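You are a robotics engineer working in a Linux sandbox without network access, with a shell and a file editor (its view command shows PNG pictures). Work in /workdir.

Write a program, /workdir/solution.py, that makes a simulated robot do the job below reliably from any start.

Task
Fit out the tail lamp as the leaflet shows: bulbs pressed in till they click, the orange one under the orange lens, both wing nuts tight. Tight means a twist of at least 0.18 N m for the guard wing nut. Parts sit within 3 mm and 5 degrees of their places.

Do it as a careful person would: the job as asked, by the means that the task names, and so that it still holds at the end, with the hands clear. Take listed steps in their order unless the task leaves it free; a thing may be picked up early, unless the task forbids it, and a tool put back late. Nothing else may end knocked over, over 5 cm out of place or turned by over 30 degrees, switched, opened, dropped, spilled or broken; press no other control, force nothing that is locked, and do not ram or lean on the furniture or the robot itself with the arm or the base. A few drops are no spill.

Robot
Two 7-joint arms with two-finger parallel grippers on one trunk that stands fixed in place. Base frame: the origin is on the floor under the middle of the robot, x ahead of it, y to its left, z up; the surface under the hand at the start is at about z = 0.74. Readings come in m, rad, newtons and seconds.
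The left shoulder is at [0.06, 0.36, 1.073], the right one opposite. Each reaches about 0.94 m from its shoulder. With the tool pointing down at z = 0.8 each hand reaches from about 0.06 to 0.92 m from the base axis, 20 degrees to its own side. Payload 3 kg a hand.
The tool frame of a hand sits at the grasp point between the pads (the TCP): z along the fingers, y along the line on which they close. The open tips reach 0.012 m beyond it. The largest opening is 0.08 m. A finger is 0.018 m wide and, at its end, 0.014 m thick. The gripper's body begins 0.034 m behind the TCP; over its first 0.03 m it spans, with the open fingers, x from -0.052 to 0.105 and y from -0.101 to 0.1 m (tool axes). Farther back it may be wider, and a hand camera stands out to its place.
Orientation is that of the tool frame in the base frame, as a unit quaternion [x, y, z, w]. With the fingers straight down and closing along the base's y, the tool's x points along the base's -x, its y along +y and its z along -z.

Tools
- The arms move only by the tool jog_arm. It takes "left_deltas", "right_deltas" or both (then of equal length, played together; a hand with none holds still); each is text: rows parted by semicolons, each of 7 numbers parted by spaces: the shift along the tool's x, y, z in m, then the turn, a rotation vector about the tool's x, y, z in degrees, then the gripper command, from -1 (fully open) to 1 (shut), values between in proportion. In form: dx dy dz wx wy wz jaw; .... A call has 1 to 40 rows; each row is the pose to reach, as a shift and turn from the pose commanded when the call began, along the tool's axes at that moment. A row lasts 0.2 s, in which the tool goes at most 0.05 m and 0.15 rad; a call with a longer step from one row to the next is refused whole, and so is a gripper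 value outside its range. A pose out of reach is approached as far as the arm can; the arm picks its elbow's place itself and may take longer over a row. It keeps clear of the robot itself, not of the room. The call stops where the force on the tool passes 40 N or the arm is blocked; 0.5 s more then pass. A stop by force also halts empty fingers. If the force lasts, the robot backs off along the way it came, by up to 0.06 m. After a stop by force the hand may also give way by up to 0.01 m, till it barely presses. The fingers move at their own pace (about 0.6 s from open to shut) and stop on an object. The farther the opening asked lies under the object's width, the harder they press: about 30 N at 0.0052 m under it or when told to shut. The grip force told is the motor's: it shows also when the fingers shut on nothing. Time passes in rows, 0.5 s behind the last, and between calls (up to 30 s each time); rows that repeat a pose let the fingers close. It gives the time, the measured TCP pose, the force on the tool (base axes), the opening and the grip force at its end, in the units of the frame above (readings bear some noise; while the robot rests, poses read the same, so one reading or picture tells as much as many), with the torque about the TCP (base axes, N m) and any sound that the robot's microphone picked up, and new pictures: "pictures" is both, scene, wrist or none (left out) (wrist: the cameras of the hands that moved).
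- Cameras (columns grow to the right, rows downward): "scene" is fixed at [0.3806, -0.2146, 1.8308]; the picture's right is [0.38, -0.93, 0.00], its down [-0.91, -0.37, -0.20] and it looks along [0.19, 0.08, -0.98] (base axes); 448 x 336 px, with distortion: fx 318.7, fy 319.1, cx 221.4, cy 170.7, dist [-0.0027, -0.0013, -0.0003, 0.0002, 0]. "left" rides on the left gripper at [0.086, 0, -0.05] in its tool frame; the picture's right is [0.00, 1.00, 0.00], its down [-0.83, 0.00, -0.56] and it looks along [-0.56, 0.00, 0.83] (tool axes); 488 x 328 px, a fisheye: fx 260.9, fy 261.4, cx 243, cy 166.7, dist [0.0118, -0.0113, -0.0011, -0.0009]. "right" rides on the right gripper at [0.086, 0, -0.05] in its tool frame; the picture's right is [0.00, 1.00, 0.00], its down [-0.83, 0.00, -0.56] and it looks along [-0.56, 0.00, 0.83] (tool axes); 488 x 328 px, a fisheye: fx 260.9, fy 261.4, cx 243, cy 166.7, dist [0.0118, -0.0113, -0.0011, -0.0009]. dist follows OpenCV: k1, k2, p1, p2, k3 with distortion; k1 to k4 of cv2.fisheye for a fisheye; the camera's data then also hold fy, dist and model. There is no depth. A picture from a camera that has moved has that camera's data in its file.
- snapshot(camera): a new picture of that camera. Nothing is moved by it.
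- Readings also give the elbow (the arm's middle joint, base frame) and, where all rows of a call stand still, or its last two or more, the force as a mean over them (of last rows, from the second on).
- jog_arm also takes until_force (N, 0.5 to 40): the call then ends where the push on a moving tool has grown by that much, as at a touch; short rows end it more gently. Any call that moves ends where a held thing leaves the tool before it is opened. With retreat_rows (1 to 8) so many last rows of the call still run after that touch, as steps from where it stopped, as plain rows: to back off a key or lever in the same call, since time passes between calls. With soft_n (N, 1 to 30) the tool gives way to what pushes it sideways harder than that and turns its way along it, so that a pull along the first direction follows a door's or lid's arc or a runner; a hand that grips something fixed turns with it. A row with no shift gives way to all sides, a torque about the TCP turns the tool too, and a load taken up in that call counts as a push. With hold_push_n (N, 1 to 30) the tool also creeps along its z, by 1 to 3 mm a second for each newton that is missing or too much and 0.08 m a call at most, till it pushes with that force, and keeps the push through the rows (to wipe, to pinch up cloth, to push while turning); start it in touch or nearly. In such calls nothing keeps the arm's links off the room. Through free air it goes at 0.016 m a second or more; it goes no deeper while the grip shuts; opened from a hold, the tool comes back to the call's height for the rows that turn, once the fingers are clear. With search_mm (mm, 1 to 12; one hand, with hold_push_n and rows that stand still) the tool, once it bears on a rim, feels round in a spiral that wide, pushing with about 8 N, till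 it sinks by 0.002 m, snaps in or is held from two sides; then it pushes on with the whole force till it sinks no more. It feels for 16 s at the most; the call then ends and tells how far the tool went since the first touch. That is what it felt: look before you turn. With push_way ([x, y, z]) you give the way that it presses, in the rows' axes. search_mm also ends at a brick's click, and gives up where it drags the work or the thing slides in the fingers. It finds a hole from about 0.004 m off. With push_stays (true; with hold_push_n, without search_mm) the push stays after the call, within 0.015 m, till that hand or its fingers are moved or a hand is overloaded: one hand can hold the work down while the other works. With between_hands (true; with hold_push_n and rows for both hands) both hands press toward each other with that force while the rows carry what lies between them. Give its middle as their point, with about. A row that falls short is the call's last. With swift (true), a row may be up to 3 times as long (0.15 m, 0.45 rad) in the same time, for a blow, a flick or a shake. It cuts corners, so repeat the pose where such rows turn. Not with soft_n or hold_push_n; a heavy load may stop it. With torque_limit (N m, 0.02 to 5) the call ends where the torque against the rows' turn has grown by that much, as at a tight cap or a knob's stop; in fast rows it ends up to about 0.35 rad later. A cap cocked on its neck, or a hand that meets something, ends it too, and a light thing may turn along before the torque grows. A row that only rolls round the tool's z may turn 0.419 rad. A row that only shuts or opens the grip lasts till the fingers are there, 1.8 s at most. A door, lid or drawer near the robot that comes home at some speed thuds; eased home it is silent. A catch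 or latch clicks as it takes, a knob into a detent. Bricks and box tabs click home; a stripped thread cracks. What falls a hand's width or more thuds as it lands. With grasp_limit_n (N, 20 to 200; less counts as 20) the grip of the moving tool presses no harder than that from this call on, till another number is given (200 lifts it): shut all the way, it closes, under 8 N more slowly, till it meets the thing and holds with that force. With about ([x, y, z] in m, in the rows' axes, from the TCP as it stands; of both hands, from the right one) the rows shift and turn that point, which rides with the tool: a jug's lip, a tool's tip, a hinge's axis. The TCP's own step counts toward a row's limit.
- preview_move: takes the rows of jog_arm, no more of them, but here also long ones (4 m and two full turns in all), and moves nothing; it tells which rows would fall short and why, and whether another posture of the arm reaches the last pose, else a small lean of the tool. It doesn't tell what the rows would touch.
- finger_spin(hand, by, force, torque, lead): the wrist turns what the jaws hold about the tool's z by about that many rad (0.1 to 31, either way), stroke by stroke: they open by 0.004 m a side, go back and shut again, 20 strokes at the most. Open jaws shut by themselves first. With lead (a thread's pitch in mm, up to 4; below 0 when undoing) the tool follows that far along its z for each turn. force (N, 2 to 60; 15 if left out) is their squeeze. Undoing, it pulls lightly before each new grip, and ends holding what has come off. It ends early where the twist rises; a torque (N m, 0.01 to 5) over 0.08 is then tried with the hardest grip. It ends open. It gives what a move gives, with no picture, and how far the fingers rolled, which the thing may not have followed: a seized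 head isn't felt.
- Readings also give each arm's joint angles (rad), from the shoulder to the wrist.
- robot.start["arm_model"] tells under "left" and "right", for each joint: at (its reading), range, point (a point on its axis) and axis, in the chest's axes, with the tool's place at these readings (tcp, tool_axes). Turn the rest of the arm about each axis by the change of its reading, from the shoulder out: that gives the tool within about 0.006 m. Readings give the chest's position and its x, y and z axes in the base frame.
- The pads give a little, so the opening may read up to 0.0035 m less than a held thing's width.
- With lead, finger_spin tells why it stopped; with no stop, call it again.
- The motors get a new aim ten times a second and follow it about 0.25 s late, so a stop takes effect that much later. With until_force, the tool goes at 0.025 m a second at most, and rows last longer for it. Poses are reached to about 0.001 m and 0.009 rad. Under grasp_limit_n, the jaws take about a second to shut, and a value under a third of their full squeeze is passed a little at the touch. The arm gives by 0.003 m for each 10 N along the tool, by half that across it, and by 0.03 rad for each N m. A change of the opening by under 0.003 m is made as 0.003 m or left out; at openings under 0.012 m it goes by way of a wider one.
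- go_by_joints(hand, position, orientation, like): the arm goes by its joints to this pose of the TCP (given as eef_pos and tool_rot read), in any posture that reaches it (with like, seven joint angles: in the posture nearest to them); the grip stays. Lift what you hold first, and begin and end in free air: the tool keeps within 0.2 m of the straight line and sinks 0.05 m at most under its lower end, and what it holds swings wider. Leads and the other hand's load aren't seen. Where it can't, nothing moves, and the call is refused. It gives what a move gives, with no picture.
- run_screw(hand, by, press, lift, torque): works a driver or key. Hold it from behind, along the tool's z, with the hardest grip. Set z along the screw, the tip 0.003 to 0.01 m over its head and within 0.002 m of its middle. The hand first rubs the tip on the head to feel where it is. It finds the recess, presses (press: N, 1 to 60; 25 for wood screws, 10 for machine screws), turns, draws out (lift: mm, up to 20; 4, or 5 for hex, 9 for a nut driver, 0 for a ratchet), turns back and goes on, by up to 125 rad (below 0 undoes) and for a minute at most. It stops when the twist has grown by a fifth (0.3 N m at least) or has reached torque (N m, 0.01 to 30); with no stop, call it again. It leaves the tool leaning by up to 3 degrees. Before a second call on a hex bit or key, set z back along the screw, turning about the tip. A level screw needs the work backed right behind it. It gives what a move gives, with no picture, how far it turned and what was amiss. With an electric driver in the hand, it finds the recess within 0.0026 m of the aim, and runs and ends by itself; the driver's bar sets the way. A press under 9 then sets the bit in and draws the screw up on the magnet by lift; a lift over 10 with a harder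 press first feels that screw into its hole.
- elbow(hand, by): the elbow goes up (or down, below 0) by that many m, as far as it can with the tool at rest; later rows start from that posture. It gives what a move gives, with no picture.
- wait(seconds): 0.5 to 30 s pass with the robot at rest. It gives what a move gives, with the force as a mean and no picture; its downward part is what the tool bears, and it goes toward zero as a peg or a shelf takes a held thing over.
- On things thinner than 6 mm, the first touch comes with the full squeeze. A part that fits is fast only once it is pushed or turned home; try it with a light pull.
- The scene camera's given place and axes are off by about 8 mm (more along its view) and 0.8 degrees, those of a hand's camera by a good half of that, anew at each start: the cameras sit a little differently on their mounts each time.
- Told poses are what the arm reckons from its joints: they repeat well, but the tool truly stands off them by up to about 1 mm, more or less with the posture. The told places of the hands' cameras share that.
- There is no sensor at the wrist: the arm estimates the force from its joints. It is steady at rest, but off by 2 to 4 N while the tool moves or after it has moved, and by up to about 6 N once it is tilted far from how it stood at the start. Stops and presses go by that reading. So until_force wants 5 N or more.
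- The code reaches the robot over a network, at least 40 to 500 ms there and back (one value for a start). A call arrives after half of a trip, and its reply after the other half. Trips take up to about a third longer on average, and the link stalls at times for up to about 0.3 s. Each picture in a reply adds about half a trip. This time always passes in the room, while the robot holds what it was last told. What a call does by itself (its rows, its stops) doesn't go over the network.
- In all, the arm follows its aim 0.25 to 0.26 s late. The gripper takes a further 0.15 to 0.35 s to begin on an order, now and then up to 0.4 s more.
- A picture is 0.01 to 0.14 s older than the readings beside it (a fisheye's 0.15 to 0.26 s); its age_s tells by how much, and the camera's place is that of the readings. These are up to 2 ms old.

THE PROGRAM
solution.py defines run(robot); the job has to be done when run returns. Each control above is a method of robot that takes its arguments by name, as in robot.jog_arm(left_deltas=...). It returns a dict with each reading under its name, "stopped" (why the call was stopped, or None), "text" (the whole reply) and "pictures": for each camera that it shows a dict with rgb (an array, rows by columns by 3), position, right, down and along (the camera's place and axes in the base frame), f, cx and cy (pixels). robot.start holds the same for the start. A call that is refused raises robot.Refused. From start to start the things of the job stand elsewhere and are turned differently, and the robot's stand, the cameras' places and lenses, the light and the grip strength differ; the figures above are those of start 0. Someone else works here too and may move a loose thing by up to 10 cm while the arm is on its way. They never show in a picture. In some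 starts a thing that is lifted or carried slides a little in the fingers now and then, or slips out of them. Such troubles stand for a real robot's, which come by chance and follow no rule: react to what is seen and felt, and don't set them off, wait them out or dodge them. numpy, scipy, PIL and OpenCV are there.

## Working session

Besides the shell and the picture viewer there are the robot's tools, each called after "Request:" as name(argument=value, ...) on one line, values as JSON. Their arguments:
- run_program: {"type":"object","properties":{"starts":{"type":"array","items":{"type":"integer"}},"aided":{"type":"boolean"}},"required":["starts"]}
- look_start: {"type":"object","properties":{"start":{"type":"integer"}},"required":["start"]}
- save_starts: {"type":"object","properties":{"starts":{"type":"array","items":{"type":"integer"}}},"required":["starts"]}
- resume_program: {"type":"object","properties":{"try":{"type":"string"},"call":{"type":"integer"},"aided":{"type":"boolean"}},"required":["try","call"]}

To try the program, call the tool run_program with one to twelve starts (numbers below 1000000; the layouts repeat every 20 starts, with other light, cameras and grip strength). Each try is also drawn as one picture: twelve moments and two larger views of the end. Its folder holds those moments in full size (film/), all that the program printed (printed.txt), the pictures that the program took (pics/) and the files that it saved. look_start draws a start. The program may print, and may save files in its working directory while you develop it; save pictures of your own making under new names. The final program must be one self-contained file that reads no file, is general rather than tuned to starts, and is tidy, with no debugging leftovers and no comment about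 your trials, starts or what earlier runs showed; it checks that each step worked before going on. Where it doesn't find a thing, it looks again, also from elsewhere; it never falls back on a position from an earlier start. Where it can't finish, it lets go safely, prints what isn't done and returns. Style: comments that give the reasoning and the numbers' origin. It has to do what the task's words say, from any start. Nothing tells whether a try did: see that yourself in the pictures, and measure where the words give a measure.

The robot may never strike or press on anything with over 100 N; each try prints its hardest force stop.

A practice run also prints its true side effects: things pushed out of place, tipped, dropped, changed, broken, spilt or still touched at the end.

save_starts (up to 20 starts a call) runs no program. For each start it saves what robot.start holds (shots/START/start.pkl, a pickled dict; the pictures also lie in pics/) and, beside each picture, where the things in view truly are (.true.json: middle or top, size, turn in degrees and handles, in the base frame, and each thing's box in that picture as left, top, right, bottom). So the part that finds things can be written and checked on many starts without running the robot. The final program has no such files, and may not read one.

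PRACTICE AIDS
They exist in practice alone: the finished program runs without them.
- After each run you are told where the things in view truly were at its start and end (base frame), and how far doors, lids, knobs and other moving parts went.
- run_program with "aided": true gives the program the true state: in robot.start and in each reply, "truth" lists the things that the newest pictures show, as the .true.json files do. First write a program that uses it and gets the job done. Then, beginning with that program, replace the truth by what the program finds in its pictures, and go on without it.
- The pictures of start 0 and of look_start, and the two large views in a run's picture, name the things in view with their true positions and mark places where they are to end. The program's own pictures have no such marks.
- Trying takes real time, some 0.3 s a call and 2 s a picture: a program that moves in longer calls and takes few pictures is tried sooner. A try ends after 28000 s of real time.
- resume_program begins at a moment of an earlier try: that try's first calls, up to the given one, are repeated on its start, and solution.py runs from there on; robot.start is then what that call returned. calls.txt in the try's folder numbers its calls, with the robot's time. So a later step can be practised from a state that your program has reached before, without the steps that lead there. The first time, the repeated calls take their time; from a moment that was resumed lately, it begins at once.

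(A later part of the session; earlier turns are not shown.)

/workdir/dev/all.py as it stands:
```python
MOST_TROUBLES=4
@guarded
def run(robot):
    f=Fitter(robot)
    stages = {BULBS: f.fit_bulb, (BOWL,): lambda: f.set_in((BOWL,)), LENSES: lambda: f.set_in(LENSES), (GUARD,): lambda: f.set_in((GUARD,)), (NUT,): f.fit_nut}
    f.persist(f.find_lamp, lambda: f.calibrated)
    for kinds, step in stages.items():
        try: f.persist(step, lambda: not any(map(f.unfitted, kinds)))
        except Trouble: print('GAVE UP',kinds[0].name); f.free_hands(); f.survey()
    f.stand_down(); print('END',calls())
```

```bash
cd /workdir && cat src/g_worker.py
```

```text
# ------------------------------------------------------------------------------------------------
# Moving about the bench: looking, picking up and laying down
# ------------------------------------------------------------------------------------------------

# Looks at the sockets for calibration: (place along the lamp, distance, yaw, pitch), for the left arm.
CALIBRATION_LOOKS = ((0.11, 0.2, 0, 30), (0.09, 0.17, -90, 5), (-0.08, 0.2, 0, 0), (0, 0.17, 80, 5))
# Looks over the whole bench, from 0.28 m: (x, y in the lamp's frame, pitch).
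SURVEY_LOOKS = {"left": ((0, 0.27, 20), (0.14, 0.29, 5), (-0.08, 0.06, 20), (0.15, 0.05, 0)),
                "right": ((0.15, -0.03, 0), (0.12, -0.32, 5), (-0.03, -0.32, 20))}
LANE_X = -0.13  # the strip of table in front of the board, which both hands reach with ease


class Worker:
    def __init__(self, robot):
        self.readings = dict(robot.start)
        self.left, self.right = self.hands = [Hand(robot, self.readings, name) for name in ("left", "right")]
        self.bench, self.calibrated = None, False
        self.rounds = 0  # of troubles so far; looks are varied by it, so that a poor one isn't repeated

    def other(self, hand):
        return self.right if hand is self.left else self.left

    def park(self, hand):
        rest = np.array([0.42, 0.41 * hand.side + (self.bench.lamp.middle[1] if self.bench else 0), 1.0])
        if np.linalg.norm(hand.tcp - rest) > 0.02:
            self.travel(hand, (rest, DOWN), alone=False)

    def travel(self, hand, pose, alone=True):
        """Goes up, across and down. Across is as low as is clear, so that what slips doesn't fall far."""
        if alone:
            self.park(self.other(hand))
        start, (goal, axes) = hand.tcp, pose
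        obstacles = self.bench.obstacles() + self.bench.ground if self.bench else []
        load = hand.held.skin[::3] if hand.held else np.zeros((1, 3))
        for floor in (min(start[2], goal[2]) if self.bench else 1.0) + np.arange(0, 0.25, 0.015):
            up, over = (at_height(start, max(start[2], floor)), hand.axes), (at_height(goal, max(goal[2], floor)), axes)
            joints = hand.posture(over)
            if joints is None:
                raise Trouble(f"the {hand.name} hand can't reach where it is needed")
            swing = [hand.pose_at(q) for q in np.linspace(hand.read("joint angles"), joints, 30)]
            swing = [(tcp + (up[0] - start) * (1 - n / 29), rotation) for n, (tcp, rotation) in enumerate(swing)]
            carried = np.array([tcp + load @ rotation.T for tcp, rotation in swing])
            if min(distances(carried, obstacles, 0.02).min(),
                   room(swing, round(hand.width, 2), round(hand.opening, 2), obstacles, 0.02).min()) > 0.018:
                break
        if floor > start[2] + MM or (hand.opening > 0 and abs(hand.opening - hand.width) > 0.004):
            hand.move(up)
        hand.swing_to(over, joints)
        if floor > goal[2] + MM:
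            hand.move(pose)

    def look(self, hand):
        view = hand.look()
        view.hide([b.grown(0.01) for b in self.other(hand).blocks])
        return view

    def look_at(self, hand, point, distance, yaw, pitch):
        """Where the arm is too short for that look, the hand leans outward."""
        axes = turn(Z, yaw) @ turn(Y, pitch) @ DOWN
        poses = [sighting(point, distance, turn(way(hand.outward(point) - 90), lean) @ axes) for lean in range(0, 50, 10)]
        hand.opening = 0.08
        self.travel(hand, next((pose for pose in poses if hand.within_reach(*pose)), poses[0]))
        return self.look(hand)

    def find_lamp(self):
        """Finds the lamp and calibrates both cameras on it. The right arm's reckoning sets the frame."""
        for x, y in ((0.6, 0), (0.6, -0.15), (0.5, 0.1), (0.7, 0), (0.45, -0.1)):
            first = self.look_at(self.right, np.array([x, y, SOCKET_Z]), 0.32, 0, 15)
            rough = find_socket_row(first)
            if rough:
                break
        else:
            raise Trouble("the lamp was not found")
        self.bench, lamps = Bench(rough), []
        for hand, views in ((self.right, [first]), (self.left, [])):
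            hand.bias = np.zeros(3)
            for y, distance, yaw, pitch in CALIBRATION_LOOKS + ((0, 0.3, 0, 15),) * (not views):
                point = rough.at(0.01 * (self.rounds % 3), y * hand.side, SOCKET_Z)
                views.append(self.look_at(hand, point, distance, yaw * hand.side, pitch))
            hand.mount, lamp = calibrate(views, rough)
            hand.dark_grey = housing_colour(views, lamp)
            lamps.append(lamp)
        self.left.bias = lamps[1].middle - lamps[0].middle
        self.bench, self.calibrated = Bench(lamps[0]), True

    def survey(self):
        """Looks over the whole bench; after troubles, from other places that reach farther out."""
        spread, farther = ((1, 0), (1.25, 0), (1, -0.1), (0.8, 0.03))[self.rounds % 4]
        views = []
        for hand in sorted(self.hands, key=lambda h: abs(h.tcp[1] - self.bench.lamp.middle[1])):
            for x, y, pitch in SURVEY_LOOKS[hand.name]:
                views.append(self.look_at(hand, self.bench.lamp.at(x + farther, y * spread, BOARD_Z), 0.28, 0, pitch))
        self.bench.follow_lamp(views)
        self.bench.update(views, self.bench.lamp.at(0, 0, 0), 0.6)

    def close_views(self, hand, part):
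        """Two views from a quarter turn apart, as near and as upright as there is room and reach for."""
        outward, views = hand.outward(part.centre), []
        sides = sorted((1, -1), key=lambda s: angle_between(hand.axes[:, 0], -way(outward + 45 * s)))
        nearest, spread, swing = (0.2, 0.08, 20) if part.kind is GUARD else (0.15, 0, 45)
        for side in sides:
            yaw = outward + swing * side + (0, -25, 25)[self.rounds % 3]
            point = part.centre + spread * side * unit(part.axes[:, 1] * part.axes[1, 1])
            poses = [sighting(point, nearest + farther, tool(yaw, lean, outward))
                     for farther in (0, 0.03, 0.06, 0.1) for lean in (0, 12, 24, 36)]
            gaps = room(poses, 0.08, 0.08, self.bench.obstacles(), 0.02)
            good = [pose for pose, gap in zip(poses, gaps) if gap > 0.016 and hand.within_reach(*pose)]
            if not good:
                raise Trouble(f"the {hand.name} hand can't look at the {part.kind.name}")
            hand.opening = 0.08
            self.travel(hand, good[0])
            views.append(self.look(hand))
        return views

    def inspect(self, hand, part):
        """Looks closely at a part and its neighbours; gives those that were seen anew."""
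        before = list(self.bench.loose)
        self.bench.update(self.close_views(hand, part), part.centre, 0.05)
        return [p for p in self.bench.loose if p not in before and level_distance(p.centre, part.centre) < 0.06]

    def placing(self, hand, held, width):
        """The hand's best pose for setting the held part on its seat; None if it can't.

        A bulb first only meets its socket. The fingers don't fit into the well beside a bowl, so
        that is let go with their tips 2 mm over the housing.
        """
        seat, options = self.bench.seat(held.kind), []
        overs = (9.6,) if held.kind in BULBS else (16, 18, 20, 23) if held.kind is BOWL else (0,)
        for over, yaw in product(overs, range(0, 360, 15 if held.kind in (BOWL, *LENSES) else 180)):
            axes = turn(Z, yaw) @ seat.axes @ held.axes.T
            tcp = seat.centre + over * MM * Z - axes @ held.centre
            cost = angle_between(axes[:, 0], hand.axes[:, 0]) / 180 + 2 * over
            options.append(Grasp(tcp, axes, round(width + 0.009, 3), round(width, 3), cost))
        return next((g for _, g in ranked(hand, options, self.bench.obstacles(), self.bench.ground)), None)

    def plans(self, parts, hands):
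        """Ways to go on, the best first, as (direct, hand, part, grasp).

        Either a part is taken so that one of these hands can fit it, or it is first moved to a
        better place, or else a neighbour is moved out of its way.
        """
        neighbours = [p for p in self.bench.loose
                      if p not in parts and any(distances(q.skin, p.blocks, 0.05).min() < 0.03 for q in parts)]
        for direct, candidates, takers in ((True, parts, hands), (False, parts, self.hands), (False, neighbours, self.hands)):
            options = []
            for part, hand in product(candidates, takers):
                far_side = max(0, hand.side * (self.bench.lamp.middle[1] - part.centre[1])) / 0.1
                good = ranked(hand, grasps(part, direct), self.bench.obstacles([part]), self.bench.ground)
                options += [(cost + far_side, hand, part, grasp) for cost, grasp in good[:8]]
            for _, hand, part, grasp in sorted(options, key=lambda option: option[0]):
                needs_seat = direct and part.kind not in (*BULBS, NUT)
                if not needs_seat or self.placing(hand, part.within(*grasp.pose), grasp.width):
                    yield direct, hand, part, grasp

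    def fetch(self, kinds, hands, wanted=lambda part: True):
        """Takes up a part so that one of these hands can fit it, and gives that hand.

        The easiest part goes first, which makes room round the others. A hand takes only what its
        own camera has seen from close by.
        """
        inspected = {}
        for _ in range(16):
            if not any(p.kind in kinds for p in self.bench.loose):
                self.survey()
            parts = [p for p in self.bench.loose if p.kind in kinds and wanted(p)]
            if not parts:
                raise Trouble(f"no {kinds[0].name} lies as it is needed")
            for direct, hand, part, grasp in self.plans(parts, hands):
                if hand.posture(grasp.pose) is not None:
                    break
            else:
                part = next((p for p in parts if p not in inspected), None)
                if part is None:
                    raise Trouble(f"there is no room to take the {parts[0].kind.name}")
                hand = self.left if part.centre[1] > 0 else self.right
            if inspected.get(part) is not hand:
                inspected.update({p: hand for p in self.inspect(hand, part)})
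                continue
            self.pick(hand, part, grasp)
            if direct:
                return hand
            self.lay_down(hand, hands[0] if len(hands) == 1 else hand, grasp.attitude)
            inspected = {}
        raise Trouble(f"the {kinds[0].name} could not be brought to lie well")

    def pick(self, hand, part, grasp):
        hand.opening = grasp.opening
        self.travel(hand, grasp.backed_off(0.04))
        hand.home_in(grasp.backed_off(0.04))
        # A last look, since someone may have moved the part while the arm was on its way.
        view = self.look(hand)
        again = refine(part, [view], (0.01, 0.01, 0.001, 3, 3, 20))
        if again.match < 0.35 or across(again.centre - part.centre, part.centre - view.place) > 2.5 * MM:
            self.bench.loose.remove(part)
            raise Trouble(f"the {part.kind.name} is no longer where it was seen")
        short = hand.feel(grasp.backed_off(-grasp.feel), force=7 if grasp.feel else 10) - grasp.feel
        if short > 3 * MM:
            raise Trouble(f"the fingers met something {short / MM:.0f} mm over the {part.kind.name}")
        hand.shut(part.kind.grip)
        if abs(hand.width - grasp.width) > grasp.slack:
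            raise Trouble(f"the grip on the {part.kind.name} reads {hand.width / MM:.1f} mm")
        # The pads have centred and squared the part between them.
        hand.held = part.within(hand.tcp, grasp.axes)
        hand.held.centre[1] = part.within(*grasp.pose).centre[1]
        self.bench.loose.remove(part)
        hand.shift(0.03 * Z)

    def lower(self, hand, pose, beyond=2 * MM, start=0.02):
        """Lowers the held part till it touches; tells how far over the pose that was."""
        tcp, axes = pose
        self.travel(hand, (tcp + start * Z, axes))
        hand.home_in((tcp + start * Z, axes))
        hand.feel((tcp - beyond * Z, axes), stride=0.003)
        return hand.tcp[2] - tcp[2]

    def let_go(self, hand, spread=0.009):
        hand.open(min(0.08, hand.width + spread))
        hand.shift(-0.04 * hand.axes[:, 2])

    def free_spots(self, hand, attitude):
        """Poses in which the hand can lay its part on the lane."""
        held, width, obstacles = hand.held, round(hand.width, 3), self.bench.obstacles()
        opening = round(width + 0.01, 3)
        points, extra = hand_skin(opening, width)
        yaws = np.array([90, -90]) - bearing(attitude @ held.axes[:, 1]) if held.kind is GUARD else range(0, 360, 20)
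        for axes in (turn(Z, yaw) @ attitude for yaw in yaws):
            hanging = held.placed(np.zeros(3), axes)
            lowest, skin = min(hanging.hull[:, 2].min(), (points @ axes[2] - extra).min()), hanging.skin[::5]
            for x, y in product((LANE_X, LANE_X - 0.05, LANE_X - 0.1), np.arange(-0.24, 0.33, 0.04)):
                tcp = self.bench.lamp.at(x, y, TABLE_Z) - at_height(hanging.centre, lowest)
                if hand.within_reach(tcp, axes) and min(level_distance(tcp, h.shoulder) for h in self.hands) > 0.38:
                    gap = distances(skin + tcp, obstacles, 0.04).min()
                    cost = (0.04 - gap) * 60 + level_distance(tcp, hand.tcp) * 5 + (hand.wring(tcp, axes) / 150) ** 2
                    if gap > 0.015:
                        yield Grasp(tcp, axes, opening, width, cost)

    def lay_down(self, hand, next_hand, attitude=None):
        """Lays the held part on a free spot, if it can so that the next hand has a good grasp of it there."""
        obstacles = self.bench.obstacles()
        spots = sorted(self.free_spots(hand, hand.axes if attitude is None else attitude), key=lambda spot: spot.cost)

        def handy(spot):
            part = hand.held.placed(*spot.pose)
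            first = list(islice(chain(grasps(part, True), grasps(part, False)), 2))
            return any(cost < first[0].cost + 1.5 for cost, _ in ranked(next_hand, first, obstacles, self.bench.ground))

        for spot in chain(filter(handy, spots), spots):
            if any(cost < spot.cost + 2 for cost, _ in ranked(hand, [spot], obstacles, [])) and hand.posture(spot.pose) is not None:
                self.lower(hand, spot.pose, beyond=MM)
                self.bench.loose.append(hand.held.placed(hand.tcp, hand.axes))
                return self.let_go(hand, 0.01)
        raise Trouble(f"there is no free spot for the {hand.held.kind.name}")
```

```bash
cd /workdir && cat src/h_steps.py src/z_run.py; for f in dev/build.sh dev/all.py dev/rec.py dev/res.py dev/brief.py dev/ld.py dev/sub.py; do echo "#### $f"; cat $f; done
```

```text
# ------------------------------------------------------------------------------------------------
# The steps of the leaflet
# ------------------------------------------------------------------------------------------------

# A lying bulb can't be taken by its dome, so it is handed over, with the hands meeting in a V.
GIVING = frame(np.array([0, 1, -1]), np.array([0, -1, -1]))
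TAKING = frame(np.array([0, -1, -1]), np.array([0, 1, -1]))
DOME_GRIP = 0.0165  # from the bulb's middle to the TCP of the hand that plugs it in
BLADE_TIP = DOME_GRIP + 0.023

# Nor can a lying nut be taken from its wings' side. Its V is wider, since the grippers stand crosswise.
GIVING_NUT = frame(-X, turn(X, -60) @ -Z)

NUT_GRIP = 0.0145  # from the nut's middle up to the TCP, so that the fingertips clear its body
NUT_OPENING = 0.013  # leaves the wings 25 degrees of play either way
PRIED = 0.0085  # an opening wider than the wings (3 mm) and the stud between them (6 mm) account for
THREAD_PITCH = 0.001

MOST_TROUBLES = 8  # with one kind of part, before the job is given up


def by_dome(bulb):
    return Grasp(bulb.at(DOME_GRIP * Z), TAKING, 0.036, 0.019)


def by_tips(nut):
    """Across the wings, round the other hand's finger, and 30 degrees off the nut's axis to clear that hand."""
    away = nut.axes[:, 1] * np.sign(nut.axes[:, 1] @ GIVING_NUT[:, 2])
    axes = frame(away, -nut.axes[:, 2]) @ turn(Y, -30)
    return Grasp(nut.at(0.003 * Z) - 0.006 * axes[:, 2], axes, 0.042, 0.031)


def find_blade(view, tcp, axes):
    """A held bulb's blade, seen end-on as a light bar before the darker collar.

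    Gives the blade's middle in the tool frame, and for each turn from 0 to 179 degrees how sharp
    the bar's long edges come out when the picture is summed that way.
    """
    light = np.log(view.rgb.mean(2) + 4)

    def sampled(points):
        return view.sample(light, tcp + points @ axes.T)

    # The collar's end, 10 mm in radius and 10.5 mm behind the tip, is darker than the gripper.
    middles = grid((BLADE_TIP - 0.0105) * Z, 0.008, 0.005, 0.2 * MM).reshape(-1, 1, 3)
    spokes = np.array([way(b) for b in range(0, 360, 6)])
    rim = sampled(middles + 0.0105 * spokes) - sampled(middles + 0.0095 * spokes)
    middle = middles[np.clip(rim, 0, 0.7).mean(1).argmax(), 0] + 0.0105 * Z
    strip = grid(np.zeros(3), 0.006, 0.0035, 0.2 * MM)
    profiles = np.array([sampled(middle + strip @ turn(Z, angle).T).mean(0) for angle in range(180)])
    return middle, (np.diff(profiles) ** 2).sum(1)


class Fitter(Worker):
    started_nut = None  # a nut that is on its thread but not tight yet

    def fit_bulb(self):
        self.fetch(BULBS, [self.left])
        self.hand_over(GIVING, by_dome)
        for _ in range(3):
            self.measure_blade()
            if self.plug_in():
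                return
        raise Trouble("the bulb would not go into its socket")

    def meeting_place(self):
        """Over the lane, and high enough for the left camera to get under the bulb."""
        return np.array([self.bench.lamp.at(LANE_X + 0.02, 0, 0)[0], 0.0, 0.96])

    def hand_over(self, giving, grasp_of):
        """The left hand offers its part with these axes, and the right takes it by the grasp that suits it there."""
        left, right = self.hands
        self.travel(left, (self.meeting_place(), giving))
        left.home_in((self.meeting_place(), giving))
        part = left.held.placed(left.tcp, left.axes)
        grasp = grasp_of(part)
        right.opening = grasp.opening
        self.travel(right, grasp.backed_off(0.13), alone=False)
        right.move(grasp.backed_off(0.035))
        right.home_in(grasp.backed_off(0.035))
        if right.feel(grasp.pose, stride=0.005) > 3 * MM:
            raise Trouble(f"the hands met before the {part.kind.name} could be handed over")
        right.shut(40)
        if abs(right.width - grasp.width) > grasp.slack:
            raise Trouble(f"the right hand's grip on the {part.kind.name} reads {right.width / MM:.1f} mm")
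        right.held = part.within(*grasp.pose)
        left.open(left.width + 0.012)
        back = left.tcp - 0.03 * giving[:, 2]
        left.move((back, giving), (back + 0.03 * grasp.axes[:, 2], giving), stride=0.015)

    def measure_blade(self):
        """Finds how the blade stands in the right hand.

        The two pictures are half a turn of that hand apart, so that the errors of the other arm
        and its camera cancel.
        """
        left, right = self.hands
        tcp = self.meeting_place() - 0.02 * TAKING[:, 2]
        end_on = sighting(tcp + BLADE_TIP * TAKING[:, 2], 0.085, turn(X, -56) @ GIVING)
        aside = end_on[0] + [0, 0.08, 0.02], end_on[1]
        left.opening = 0.08
        if np.linalg.norm(right.tcp - tcp) > 0.03:
            self.travel(right, (tcp, TAKING))
            self.travel(left, aside, alone=False)
        right.move((tcp, TAKING))
        left.move(end_on)
        found = [find_blade(left.look(), right.tcp, right.axes)]
        for start, by in ((0, 180), (180, -180), (0, 180)):
            right.roll(tcp, TAKING @ turn(Z, start), by)
            right.stand()
            found = [found[-1], find_blade(left.look(), right.tcp, right.axes)]
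            turns = [sharpness.argmax() for _, sharpness in found]
            if abs(wrap(turns[0] - turns[1], 180)) < 4:
                break
        else:
            turns = None
        left.move(aside)
        if not turns:
            raise Trouble("the bulb's blade can't be made out")
        tip = (found[0][0] + found[1][0]) / 2 * [1, 0, 1]  # the pads centre it along y
        right.held = Part(right.held.kind, tip - 0.023 * Z, turn(Z, turns[1]) @ turn(X, 180))

    def plug_in(self):
        """Tells whether the bulb is in; if its blade missed the slot, it is still held.

        The blade slides 6 mm into the slot, and needs up to 30 N for the last 3 mm.
        """
        hand = self.right
        seat, placing = self.bench.seat(hand.held.kind), self.placing(hand, hand.held, hand.width)
        if not placing:
            raise Trouble("the hand has no room at the socket")
        hand.heard = ""
        if self.lower(hand, placing.pose, beyond=0.008) > -3 * MM:
            hand.stand(10, hold_push_n=10, search_mm=3)
        if hand.tcp[2] > placing.tcp[2] - 3 * MM:
            hand.shift(0.04 * Z)
            return False
        hand.press()
        self.bench.fitted.append(seat)
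        self.let_go(hand, 0.007)
        if "snap" not in hand.heard:
            self.press_home(hand, seat)
        return True

    def press_home(self, hand, seat):
        """Presses on the dome with the shut fingers, as hard as the robot may."""
        on_top = seat.at((0.023 + FINGERTIP) * Z), tool(hand.easy_yaw(seat.centre))
        hand.shut(25)
        self.lower(hand, on_top, beyond=0.0)
        hand.press()
        proud = hand.tcp[2] - on_top[0][2]
        hand.shift(0.04 * Z)
        if "snap" not in hand.heard and abs(proud) > 1.5 * MM:
            self.bench.fitted.remove(seat)
            raise Trouble(f"the {seat.kind.name} did not click home")

    def check_hold(self, hand):
        """Looks at the held part, which may have slid between the pads or turned about their axis.

        One picture tells that to about 2 mm across the line of sight and to 7 degrees, so less is
        taken for no change.
        """
        part, view = hand.held.placed(hand.tcp, hand.axes), self.look(hand)
        seen = refine(part, [view], (0.008, 0.0003, 0.008, 0.5, 15, 0.5), hand.axes)
        slid = across(seen.centre - part.centre, part.centre - view.place) > 2.5 * MM
        if (slid or angle_between(seen.axes[:, 2], part.axes[:, 2]) > 8) and seen.match > GOOD_MATCH:
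            hand.held = seen.within(hand.tcp, hand.axes)
        return seen

    def set_in(self, kinds):
        """Fits a bowl, a lens or the guard, none of which needs force."""
        hand = self.fetch(kinds, self.hands)
        seat = self.bench.seat(hand.held.kind)
        for look in (True, False):
            placing = self.placing(hand, hand.held, hand.width)
            if not placing:
                raise Trouble(f"the hand has no room to set the {seat.kind.name} in")
            if look:
                self.travel(hand, (placing.tcp + 0.04 * Z, placing.axes))
                self.check_hold(hand)
        start = 0.025 if seat.kind is GUARD else 0.015  # the guard meets the studs 17 mm over its seat
        proud = self.lower(hand, placing.pose, 0.0 if seat.kind is BOWL else 2 * MM, start)
        for _ in range(3):
            if proud > 2.5 * MM:
                hand.stand(3, hold_push_n=6, search_mm=3)
                proud = hand.tcp[2] - placing.tcp[2]
        if proud > 2.5 * MM:
            raise Trouble(f"the {seat.kind.name} stays {proud / MM:.0f} mm over its seat")
        self.let_go(hand)
        self.confirm(hand, seat)

    def confirm(self, hand, seat):
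        seen = refine(seat, [self.look(hand)], (0.005, 0.005, 0.005, 10, 10, 3))
        self.bench.fitted.append(seat)
        return seen

    def stand_nut_up(self, next_hand):
        """The nut is set down 10 degrees off upright, which keeps the camera off the table."""
        self.fetch((NUT,), [self.left], lambda nut: not standing(nut))
        self.hand_over(GIVING_NUT, by_tips)
        self.lay_down(self.right, next_hand, DOWN @ turn(Y, -20))

    def start_nut(self):
        """Sets a nut on its stud and gives it the first half turn."""
        seat = self.bench.seat(NUT)
        hand = self.nut_hand(seat)
        if not any(part.kind is NUT and standing(part) for part in self.bench.loose):
            self.stand_nut_up(hand)
        self.fetch((NUT,), [hand], standing)
        axes = tool(hand.easy_yaw(seat.centre) + 90)
        tcp = seat.at(0.0145 * Z) - axes @ hand.held.centre  # with the nut's base on the stud's tip
        self.lower(hand, (tcp, axes), beyond=0.013, start=0.01)
        for _ in range(3):
            if tcp[2] - hand.tcp[2] < 0.006:
                hand.stand(3, hold_push_n=6, search_mm=2.5)
        if not 0.006 < tcp[2] - hand.tcp[2] < 0.012:  # it slides 8.5 mm down the stud before its thread meets
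            raise Trouble("the wing nut did not go onto its stud")
        hand.roll(hand.tcp, axes, 180, swing=15, hold_push_n=5)
        self.started_nut = hand.held.placed(hand.tcp, hand.axes)
        self.let_go(hand)

    def nut_hand(self, nut):
        return self.left if nut.centre[1] > self.bench.lamp.middle[1] else self.right

    def find_started_nut(self, hand):
        """Looks where the started nut sits, how high, and how its wings stand."""
        nut, views = self.started_nut, self.close_views(hand, self.started_nut)
        guesses = [Part(NUT, at_height(nut.centre, SEATS[NUT][1] + rise), turn(Z, yaw))
                   for rise, yaw in product((0.001, 0.005), range(0, 180, 30))]
        seen = max((refine(guess, views, (0.003, 0.003, 0.004, 2, 2, 30)) for guess in guesses), key=lambda p: p.match)
        if seen.filled(views) < -0.7:
            self.started_nut = None
        if seen.match < GOOD_MATCH:
            raise Trouble("the wing nut was not seen on its stud")
        self.started_nut = seen
        return seen

    def tighten_nut(self):
        """Turns the started nut by its wings, half a turn to a stroke, till it is tight.

        The wrist's torque reading is too rough to tell that, but the grip can: the wings pry the
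        fingers apart with a lever of at least their width, 18 mm, which at 20 N takes 0.36 N m.
        Some 30 degrees later the whole lamp would turn, so near the guard the strokes go in such steps.
        """
        hand, seat_z = self.nut_hand(self.started_nut), SEATS[NUT][1]
        nut = self.find_started_nut(hand)
        last, wings = hand.easy_yaw(nut.centre) - 100, bearing(nut.axes[:, 0])
        hand.opening = NUT_OPENING
        self.travel(hand, (nut.centre + (NUT_GRIP + 0.012) * Z, tool(last + 90)))
        for _ in range(18):
            point, yaw = nut.centre + NUT_GRIP * Z, last + 45 + (wings - last - 45) % 180
            hand.roll(point + 0.012 * Z, hand.axes, hand.lean_and_yaw(point, hand.axes)[1] - yaw)
            if hand.feel((point, tool(yaw)), force=10) > 3 * MM:
                raise Trouble("the fingers did not get down beside the nut's wings")
            hand.shut(20)
            if not 1.5 * MM < hand.width < PRIED:
                raise Trouble(f"the grip on the nut's wings reads {hand.width / MM:.1f} mm")
            near = nut.centre[2] - seat_z < 2.5 * MM
            steps = int(np.ceil((yaw - last) / 27)) if near else 1
            for _ in range(steps):
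                hand.roll(hand.tcp, hand.axes, (yaw - last) / steps, torque_limit=0.9)
                if hand.width > PRIED:
                    if not near:
                        raise Trouble("the wing nut binds before it should be down")
                    self.bench.fitted.append(Part(NUT, nut.centre, turn(Z, bearing(hand.axes[:, 0]) + 20)))
                    self.started_nut = None
                    return self.let_go(hand)
            wings = hand.lean_and_yaw(point, hand.axes)[1]
            nut.centre[2] = max(nut.centre[2] - (yaw - wings) / 360 * THREAD_PITCH, seat_z)
            hand.open(NUT_OPENING)
        raise Trouble("the wing nut does not get tight")

    def fit_nut(self):
        if not self.started_nut:
            self.start_nut()
        self.tighten_nut()

    def free_hands(self):
        """Lays down what is held; the empty hand goes first, since it may be in the other's way."""
        for hand in sorted(self.hands, key=lambda h: h.held is not None):
            if hand.held:
                hand.shift(0.03 * Z)
                end_on = hand.held.kind in BULBS and abs(hand.held.axes[2, 2]) > 0.7
                self.lay_down(hand, hand, tool(180, 45) if end_on else DOWN if hand.held.kind in BULBS else None)
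            elif hand.tcp[2] < 0.99:
                self.let_go(hand)

    def stand_down(self):
        """Leaves both hands empty and clear of the work, as far as they still can move."""
        for _ in range(3):
            with suppress(Trouble):
                if any(hand.held for hand in self.hands):
                    self.free_hands()
                for hand in sorted(self.hands, key=lambda h: h.tcp[2]):
                    self.park(hand)
                return

    def unfitted(self, kind):
        return kind.count - sum(part.kind is kind for part in self.bench.fitted) if self.bench else kind.count

    def persist(self, step, done):
        """Repeats a step till all is done. After a trouble it frees the hands and looks at the bench anew."""
        troubles, troubled = 0, False
        while not done():
            try:
                if troubled:
                    self.free_hands()
                    if self.calibrated:
                        self.survey()
                troubled = False
                step()
            except Trouble as trouble:
< truncated lines 313-354 >
...'guard wing nut','guard':'lamp guard'}
_print=print; _LOG=open('log.txt','w'); _JL=open('joints.txt','w')
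def say(*a): _print('[%5.0f %4.0f]'%(REC['w'].readings['time'],_tm.time()-REC['t0']),*a,flush=True,file=_LOG)
def print(*a): say(*a); _print(*[str(x)[:130] for x in a],flush=True)
def true_of(part):
    ts=[t for t in REC['truth'] if t['name']==_NAMES.get(part.kind.name,part.kind.name)]
    return min(ts,key=lambda t:np.linalg.norm(part.centre-t['centre'])) if ts else None
def cmp(part):
    t=true_of(part)
    return '%s at %s tilt %.0f m%.2f'%(part.kind.name,part.centre,part.tilt,part.match)+(' roll %.0f'%np.degrees(np.arcsin(part.axes[2,0])) if part.kind is NUT else '')+(' | err %s true tilt %s yaw %s'%(np.round((part.centre-t['centre'])*1000,1),t['tilt'],t['yaw']) if t else '')
class _Robot:
    def __init__(s,r): s.r=r; s.Refused=r.Refused; s.start=r.start; s.calls=0
    def __getattr__(s,k):
        f=getattr(s.r,k)
        def g(**kw):
            try: out=f(**kw)
            except s.Refused as e: say('   REFUSED',k,str(e)[:60],'after call',s.calls,'like' in kw and (np.degrees(REC['w'].readings[kw['hand']+'_joint angles']).round(),np.degrees(kw['like']).round())); raise
            s.calls+=1
            if k=='snapshot':
                REC['truth']=out.get('truth') or []; w=REC['w']; h=w.left if kw['camera']=='left' else w.right
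                import inspect as _in
                tag='/'.join(fr.function for fr in _in.stack()[2:6])
                _pk.dump(dict(pic=out['pictures'][kw['camera']],truth=REC['truth'],tag=tag,state=state(w),hand=h.name),open('look_%04d.pkl'%s.calls,'wb'))
            elif k in ('jog_arm','go_by_joints'):
                w=REC['w']
                if k=='go_by_joints': kw[kw['hand']+'_deltas']=';'*98
                for h in ('left','right'):
                    if h+'_deltas' in kw: _print(s.calls,'%.0f'%out['time'],h[0],len(kw[h+'_deltas'].split(';')),np.array(out[h+'_eef_pos']).round(3),'j',np.degrees(out[h+'_joint angles']).round(),'el',np.array(out[h+'_elbow']).round(2),[l[:200] for l in out['text'].split('\n') if l.split(':')[0] not in out and 'joints allow' not in l and l.strip()],file=_JL,flush=True)
                if w.bench:
                    g=out['right_elbow'][1]-w.bench.lamp.middle[1]
                    if g<REC.get('elbow',-0.42)-0.005: REC['elbow']=g; say('   elbow y rel %.3f'%g,'call',s.calls)
                if out.get('heard'): say('   heard',out['heard'],'call',s.calls)
                st=out['stopped'] or ''
                if st and not any(x in st for x in ('changed by as much','sank and bears')): say('   stopped:',st[:150],'call',s.calls)
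            return out
        return g
def _p(p): return None if p is None else (KINDS.index(p.kind),p.centre,p.axes)
def state(w):
    b=w.bench
    return dict(hands={h.name:dict(tcp=h.tcp,axes=h.axes,width=h.width,opening=h.opening,mount=h.mount,dark_grey=h.dark_grey,bias=h.bias,held=_p(h.held)) for h in w.hands},
        lamp=b and (b.lamp.middle,b.lamp.yaw),loose=b and [_p(p) for p in b.loose],fitted=b and [_p(p) for p in b.fitted],rounds=w.rounds,started=_p(getattr(w,'started_nut',None)))
def restore(w,st):
    P=lambda p: p and Part(KINDS[p[0]],p[1],p[2])
    for h in w.hands:
        for k in ('opening','mount','dark_grey','bias'): setattr(h,k,st['hands'][h.name][k])
        h.held=P(st['hands'][h.name]['held'])
    w.bench=Bench(Lamp(*st['lamp'])); w.bench.loose=[P(p) for p in st['loose']]; w.bench.fitted=[P(p) for p in st['fitted']]; w.rounds=st['rounds']; w.calibrated=True; w.started_nut=P(st.get('started'))
_init=Worker.__init__
def _i(s,robot):
    REC['w']=s; REC['t0']=_tm.time(); REC['robot']=_Robot(robot); _init(s,REC['robot'])
Worker.__init__=_i
def wrap_log(cls,name,before=None,after=None):
    f=getattr(cls,name)
    def g(s,*a,**k):
        if before: before(s,*a,**k)
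        out=f(s,*a,**k)
        if after: after(s,out,*a,**k)
        return out
    setattr(cls,name,g)
wrap_log(Worker,'find_lamp',after=lambda s,o:say('lamp',s.bench.lamp.middle,round(s.bench.lamp.yaw,2),'bias',s.left.bias*1000))
wrap_log(Worker,'survey',after=lambda s,o:say('survey missing',[(k.name,s.bench.missing(k)) for k in KINDS if s.bench.missing(k)],'call',REC['robot'].calls))
wrap_log(Worker,'inspect',after=lambda s,o,h,p:say('  inspect',h.name,[cmp(q) for q in o if q.kind is p.kind] or 'LOST '+cmp(p)))
wrap_log(Worker,'pick',before=lambda s,h,p,g:say('  pick',h.name,p.kind.name,'call',REC['robot'].calls,'tcp',g.tcp,'lean %.0f open %.0f w %.0f cost %.1f feel %.0f'%(angle_between(g.axes[:,2],-Z),g.opening*1e3,g.width*1e3,g.cost,g.feel*1e3)))
wrap_log(Hand,'shut',after=lambda s,o,f:say('    shut',s.name,s.width,s.read('finger_force'),'z %.4f'%s.tcp[2],'F',s.read('contact_force')))
wrap_log(Worker,'lower',after=lambda s,o,h,p,*a,**k:say('    lowered',h.name,'over %.1f'%(o*1000),'xy err',np.round((h.tcp-p[0])[:2]*1000,1),'at',p[0]))

def calls(): return REC['robot'].calls
def _save(s,name): _pk.dump(state(s),open('state_%04d.pkl'%calls(),'wb')); say('==',name,'call',calls())
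for _n in ('fit_bulb','set_in','start_nut','tighten_nut'): wrap_log(Fitter,_n,before=lambda s,*a,_n=_n:_save(s,_n+' '+' '.join(k.name for x in a for k in x[:1])))
wrap_log(Fitter,'free_hands',before=lambda s:say('RECOVER call',calls()))
wrap_log(Worker,'lay_down',before=lambda s,h,n,l=None:say('  lay_down',h.name,h.held.kind.name,'lean',l is not None and round(angle_between(l[:,2],-Z)),'call',calls()))
wrap_log(Fitter,'find_started_nut',before=lambda s,h:REC.update(sn=s.started_nut),after=lambda s,o,h:say('    nut seen',np.round((o.centre-REC['sn'].centre)*1000,1),'yaw',round(bearing(o.axes[:,0])),cmp(o)))
wrap_log(Hand,'press',after=lambda s,o:say('    pressed',s.tcp,'F',s.read('contact_force')))
wrap_log(Fitter,'hand_over',before=lambda s,*a:say('  hand_over call',calls()))
_fb=find_blade
def find_blade(v,t,a):
    p,c=_fb(v,t,a); b=c.argmax(); say('    blade',b,np.round(p[:2]*1000,1),'%.2f/%.3f'%(c[b],np.roll(c,-b)[25:-25].max())); return p,c
def _hold(s,h): REC['prior']=h.held
wrap_log(Fitter,'check_hold',before=_hold,after=lambda s,o,h:say('    hold moved',np.round((o.within(h.tcp,h.axes).centre-REC['prior'].centre)*1000,1),'%.1f deg'%angle_between(o.within(h.tcp,h.axes).axes[:,2],REC['prior'].axes[:,2]),cmp(o)))
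wrap_log(Fitter,'confirm',after=lambda s,o,h,seat:say('    confirm off',np.round((o.centre-seat.centre)*1000,1),cmp(o)))
wrap_log(Hand,'stand',after=lambda s,o,*a,**k:k.get('hold_push_n') and say('    push',k,'tcp',s.tcp,'F',s.read('contact_force'),'w',s.width))
def _roll(s,o,p,a,d,*x,**k):
    if 'torque_limit' in k: say('      roll %.0f z %.4f ff %s w %s Tz %s'%(d,s.tcp[2],s.read('finger_force'),s.width,s.read('wrist_torque')[2]),s.read('contact_force'))
wrap_log(Hand,'roll',after=_roll)

def guarded(f):
    def g(robot):
        try: f(robot)
        except Exception as e:
            import traceback; say(traceback.format_exc()); _print('CRASH',repr(e)[:150],[fr.name for fr in traceback.extract_tb(e.__traceback__) if fr.name!='g'])
    return g
wrap_log(Bench,'follow_lamp',before=lambda s,v:REC.update(l=s.lamp),after=lambda s,o,v:s.lamp is not REC['l'] and say('LAMP MOVED',(s.lamp.middle-REC['l'].middle)[:2]*1000,s.lamp.yaw-REC['l'].yaw))
#### dev/res.py
# usage: python3 dev/res.py run statecall 'body' [resume call]  -> solution.py that resumes there
import sys,pickle,subprocess,glob
run,n,body=sys.argv[1],int(sys.argv[2]),sys.argv[3]
if body.endswith('.py'): body=open(body).read()
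f=glob.glob(f'runs/{run}/state_{n:04d}.pkl')
st=pickle.load(open(f[0],'rb')) if f else pickle.load(open(f'runs/{run}/look_{n:04d}.pkl','rb'))['state']
s0=int(run.split('start')[1]); S=pickle.load(open(f'shots/{s0%20}/start.pkl','rb'))
call=int(sys.argv[4]) if len(sys.argv)>4 else n
open('dev/_r.py','w').write(f'''
MOST_TROUBLES=3
@guarded
def run(robot):
    robot.start.setdefault('arm_model',_pk.loads({pickle.dumps(S['arm_model'])!r}))
    f=Fitter(robot); restore(f,_pk.loads({pickle.dumps(st)!r})); REC['robot'].calls={call}
    stage=lambda step,*kinds: f.persist(step,lambda: not any(map(f.unfitted,kinds)))
    def truth(word,cam='scene'):
        o=robot.snapshot(camera=cam); REC['robot'].calls+=1
        return o['time'],[(t['centre'],t['tilt'],t['yaw']) for t in o['truth'] if word in t['name']]
'''+''.join('    '+l+'\n' for l in body.split('\n'))+"    print('END',calls())\n")
subprocess.run(['dev/build.sh','dev/_r.py']); print('resume at',call)
#### dev/brief.py
import sys,re,numpy as np
for run in sys.argv[1:]:
    L=open(f'runs/{run}/log.txt').read().split('\n'); out=[]; cur=''
    bl=[]; strokes=0
    for i,l in enumerate(L):
        t=l[1:6].strip(); s=l[13:].strip()
        if s.startswith('=='):
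            cur=s.split()[1]+' '+' '.join(s.split()[2:-2]); 
            if 'tighten' in s: strokes=0
        if s.startswith('blade'): bl.append(s.split()[1]+s[s.index('['):s.index(']')+1].replace('  ',' '))
        if s.startswith('lowered') and 'lay_down' not in L[i-1] and 'lay_down' not in L[i-2]:
            o=float(s.split()[3]); k=cur.strip()
            if k=='fit_bulb': out.append('\n  bulb %s over %.1f'%(' '.join(bl),o)); bl=[]
            else: out.append('%s%s %.1f'%('\n  ' if 'nut' in k else '',k.replace('set_in ','').replace('orange ','')[:9],o))
        if s.startswith('push'):
            p=np.array(re.findall(r'-?\d+\.?\d*',s[s.index('tcp'):s.index('F')]),float); j=i
            while 'lowered' not in L[j]: j-=1
            q=np.array(re.findall(r'-?\d+\.?\d*',L[j][L[j].index(' at '):]),float); out.append('search%s'%np.round((p-q)*1000).astype(int))
        if s.startswith('heard'): out.append(s.split()[1])
        if s.startswith('pressed'): out.append('pressed z%s'%s.split(']')[0].split()[-1])
        if s.startswith('hold moved'):
            p=np.array(re.findall(r'-?\d+\.?\d*',s[:s.index('deg')]),float)
            if np.linalg.norm(p[:3])>2.6 or p[3]>5: out.append('hold%s'%p)
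        if s.startswith('confirm'):
            p=np.array(re.findall(r'-?\d+\.?\d*',s[:s.index(']')]),float); m=float(re.search(r' m(\d\.\d+)',s).group(1))
            if 'bowl' in s and (np.abs(p).max()>2 or m<0.36): out.append('confirm%s m%.2f'%(p,m))
        if s.startswith('nut seen'): out.append(s[:s.index(']')+1].replace('  ',' ')+' '+s[s.index('err'):s.index('true')].replace('  ',' '))
        if s.startswith('roll'):
            strokes+=float(s.split()[1])/180
            if not any(x in L[i+1] for x in ('roll ','shut')): out.append('turned %.1f w %s Tz %s'%(strokes,s.split()[7],s.split()[9]))
        if s.startswith(('Trouble','REFUSED','LAMP','stopped','GAVE','Stopped','The lamp','END')) or 'LOST' in s or (s.startswith('survey') and '[]' not in s): out.append('\n  !%s %s'%(t,s[:110]))
    print(run,' '.join(out), l[:12] if l else L[-2][:12])
#### dev/ld.py
import pickle,glob,sys,time,numpy as np
sys.path.insert(0,'/workdir')
from mont import mont
np.set_printoptions(precision=3,suppress=True,linewidth=200)
for _f in sorted(glob.glob('/workdir/src/*.py')): exec(compile(open(_f).read(),_f,'exec'))
RUNS=['018_start%d'%s for s in (2,3,4,6,7,9,10,11,16,17,18,19)]+['017_start%d'%s for s in (1,5,12,15)]
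def load(run,mask=True):
    D=pickle.load(open(f'/workdir/runs/{run}/data.pkl','rb'))
    for hand in ('left','right'):
        m,H,yaw=D['info'][hand]; es=[e for e in D['log'] if e['hand']==hand]
        for e in es: e['view']=View(e['pic'],m,np.ones(3),np.zeros(3))
        P=np.concatenate([grid(at_height(H,0.79)+y*way(yaw+90),0.03,0.006,0.002) for y in (-0.084,0,0.084)])
        x=np.concatenate([e['view'].sample(e['view'].rgb,P).reshape(-1,3) for e in es if e['tag']=='cal']); x=x[x.min(1)>1]
        w=x[(x[:,1]<np.percentile(x[:,1],80))].mean(0); D['grey_'+hand]=w
        for e in es:
            e['view'].calibrate(m,w)
            if mask: e['view'].hide([b.grown(0.002).placed(e['tcp'],e['axes']) for b in finger_blocks(e['width'])+BODY_BLOCKS[:1]])
    return D
def show(ims,scale=1,cols=4,out='v/m.png'):
    o=[]
    for im in ims:
        im=np.asarray(im)
        if im.ndim==2: im=np.dstack([np.clip(im*127+127,0,255)]*3)
        o.append(np.ascontiguousarray(np.clip(im,0,255).astype(np.uint8)[...,::-1]))
    mont(o,out,scale,cols)
def alltruth(D):
    out=[]
    for e in D['log']:
        for t in e['truth'] or []:
            if not any(o['name']==t['name'] and np.linalg.norm(np.subtract(o['centre'],t['centre']))<0.01 for o in out): out.append(t)
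    return out
def crop(v,im,c,half=48):
    uv=v.pixels(np.array(c)); return cv2.getRectSubPix(np.asarray(im,np.float32),(2*half,2*half),(float(uv[0]),float(uv[1])))
def overlay(v,parts,c=None,half=48,k=3,im=None):
    im=v.rgb*1.25 if im is None else np.dstack([im*127+127]*3)
    if c is None: o=np.zeros(2); big=im
    else:
        o=np.round(v.pixels(np.array(c)))-half; big=cv2.getRectSubPix(im.astype(np.float32),(2*half,2*half),(float(o[0]+half-0.5),float(o[1]+half-0.5)))
    big=np.clip(cv2.resize(big,None,fx=k,fy=k,interpolation=cv2.INTER_CUBIC),0,255).astype(np.uint8)
    for p in parts:
        for u in (v.pixels(p.outline(v)[0])-o+0.5)*k-0.5: cv2.circle(big,tuple(int(x) for x in np.round(u)),1 if k>1 else 0,(0,255,255),-1)
    return big
KIND={'clear bulb':CLEAR_BULB,'orange bulb':ORANGE_BULB,'reflector bowl':BOWL,'guard wing nut':NUT,'red lens':RED_LENS,'orange lens':ORANGE_LENS,'white lens':WHITE_LENS,'lamp guard':GUARD}
def closeups(D,word):
    es=[e for e in D['log'] if e['tag'][0]=='close' and word in e['tag'][1]]
    return [(es[i]['tag'][1],np.array(es[i]['tag'][2]),[es[i]['view'],es[i+1]['view']],es[i]) for i in range(0,len(es),2)]
class FakeHand(Hand):
    def __init__(s,name,st):
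        s.name=name; s.side=1 if name=='left' else -1; s.shoulder=np.array([0.06,0.36*s.side,1.073]); s.st=st
        s.opening=st['opening']; s.mount=st['mount']; s.dark_grey=st['dark_grey']; s.bias=st['bias']; s.held=_P(st['held'])
    tcp=property(lambda s:s.st['tcp']); axes=property(lambda s:s.st['axes']); width=property(lambda s:s.st['width'])
def _P(p): return p and Part(KINDS[p[0]],p[1],p[2])
def look(f):
    e=pickle.load(open(f,'rb')); st=e['state']; hs={n:FakeHand(n,st['hands'][n]) for n in ('left','right')}
    h=hs[e['hand']]; o=hs['left' if e['hand']=='right' else 'right']
    v=View(e['pic'],h.mount,h.dark_grey,h.bias); v.hide([b.grown(2*MM) for b in h.blocks[:7]]); v.hide([b.grown(0.01) for b in o.blocks])
    e['view']=v; e['h']=h; e['o']=o; e['file']=f
    if st['lamp']:
        b=Bench(Lamp(*st['lamp'])); b.loose=[_P(p) for p in st['loose']]; b.fitted=[_P(p) for p in st['fitted']]; e['bench']=b
    return e
def looks(run,word=''):
    out=[]
    for f in sorted(glob.glob(f'/workdir/runs/{run}/look_*.pkl')):
        if word in pickle.load(open(f,'rb'))['tag']: out.append(look(f))
    return out
#### dev/sub.py
def sub(f,a,b):
    f='/workdir/src/'+f if '/' not in f else f
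    s=open(f).read(); assert s.count(a)==1,(f,a,s.count(a)); open(f,'w').write(s.replace(a,b))
```

```bash
cd /workdir && sed -n 300,320p src/h_steps.py; cat src/z_run.py; cat dev/build.sh dev/all.py; head -8 dev/rec.py; ls runs | tail -30; cat t26.py | head -50
```

```text
    def persist(self, step, done):
        """Repeats a step till all is done. After a trouble it frees the hands and looks at the bench anew."""
        troubles, troubled = 0, False
        while not done():
            try:
                if troubled:
                    self.free_hands()
                    if self.calibrated:
                        self.survey()
                troubled = False
                step()
            except Trouble as trouble:
                print(f"Trouble: {trouble}.")
                troubles, troubled, self.rounds = troubles + 1, True, self.rounds + 1
                if troubles == MOST_TROUBLES:
                    raise


def run(robot):
    fitter = Fitter(robot)
    stages = {BULBS: fitter.fit_bulb, (BOWL,): lambda: fitter.set_in((BOWL,)), LENSES: lambda: fitter.set_in(LENSES),
              (GUARD,): lambda: fitter.set_in((GUARD,)), (NUT,): fitter.fit_nut}
    try:
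        fitter.persist(fitter.find_lamp, lambda: fitter.calibrated)
        for kinds, step in stages.items():
            fitter.persist(step, lambda: not any(map(fitter.unfitted, kinds)))
        print("The lamp is fitted out.")
    except Trouble as trouble:
        undone = [f"{fitter.unfitted(kind)} x {kind.name}" for kinds in stages for kind in kinds if fitter.unfitted(kind)]
        print(f"Stopped, since {trouble}. Not fitted: {', '.join(undone)}.")
    fitter.stand_down()
#!/bin/sh
# usage: dev/build.sh [extra dev files]; builds solution.py
cd /workdir
if [ $# -eq 0 ]; then cat src/*.py > solution.py; else cat src/*.py dev/rec.py "$@" > solution.py; fi
python3 -c "compile(open('solution.py').read(),'s','exec')" && wc -l solution.py
MOST_TROUBLES=4
@guarded
def run(robot):
    f=Fitter(robot)
    stages = {BULBS: f.fit_bulb, (BOWL,): lambda: f.set_in((BOWL,)), LENSES: lambda: f.set_in(LENSES), (GUARD,): lambda: f.set_in((GUARD,)), (NUT,): f.fit_nut}
    f.persist(f.find_lamp, lambda: f.calibrated)
    for kinds, step in stages.items():
        try: f.persist(step, lambda: not any(map(f.unfitted, kinds)))
        except Trouble: print('GAVE UP',kinds[0].name); f.free_hands(); f.survey()
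    f.stand_down(); print('END',calls())
# ---- dev recorder
import pickle as _pk, time as _tm
np.set_printoptions(precision=4, suppress=True, linewidth=200)
REC=dict(n=0,truth=[],t0=_tm.time(),w=None,tag='',quiet=False)
_NAMES={'clear bulb':'clear bulb','orange bulb':'orange bulb','bowl':'reflector bowl','wing nut':'guard wing nut','guard':'lamp guard'}
_print=print; _LOG=open('log.txt','w'); _JL=open('joints.txt','w')
def say(*a): _print('[%5.0f %4.0f]'%(REC['w'].readings['time'],_tm.time()-REC['t0']),*a,flush=True,file=_LOG)
def print(*a): say(*a); _print(*[str(x)[:130] for x in a],flush=True)
020_start1
020_start10
020_start17
020_start2
020_start4
020_start7
021_start1
022_start0
022_start1
022_start2
022_start4
022_start7
022_start9
023_start0
024_start0
024_start1
024_start12
024_start17
024_start5
024_start9
025_start0
026_start0
027_start0
028_start28
028_start29
028_start32
028_start33
028_start36
028_start37
029_start36
import re,glob,numpy as np
num=lambda s:np.array(re.findall(r'-?\d+\.?\d*',s),float)
for f in sorted(glob.glob('runs/02[2348]_*/log.txt')):
    L=open(f).read().split('\n'); out=[]
    for i,l in enumerate(L):
        if 'lowered right' in l and '0.8131' in l or ('lowered right' in l and 'blade' in L[i-1]):
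            o=num(l[l.index('over'):l.index(' at')]); at=num(l[l.index(' at'):]); b=num(L[i-1][13:])[0] if 'blade' in L[i-1] else -1
            s='b%d err(%.1f,%.1f) %.1f'%(b,o[1],o[2],o[0])
            j=i+1
            if 'push' in L[j]: p=num(L[j][L[j].index('tcp'):L[j].index('F')]); s+=' SEARCH%s'%np.round((p-at)*1000,1); j+=1
            for k in range(j,j+3):
                if 'pressed' in L[k]: p=num(L[k][13:L[k].index('F')]); s+=' end(%.1f,%.1f)'%tuple((p-at)[:2]*1000); break
            out.append(s)
    print(f[5:-8],' | '.join(out))
```

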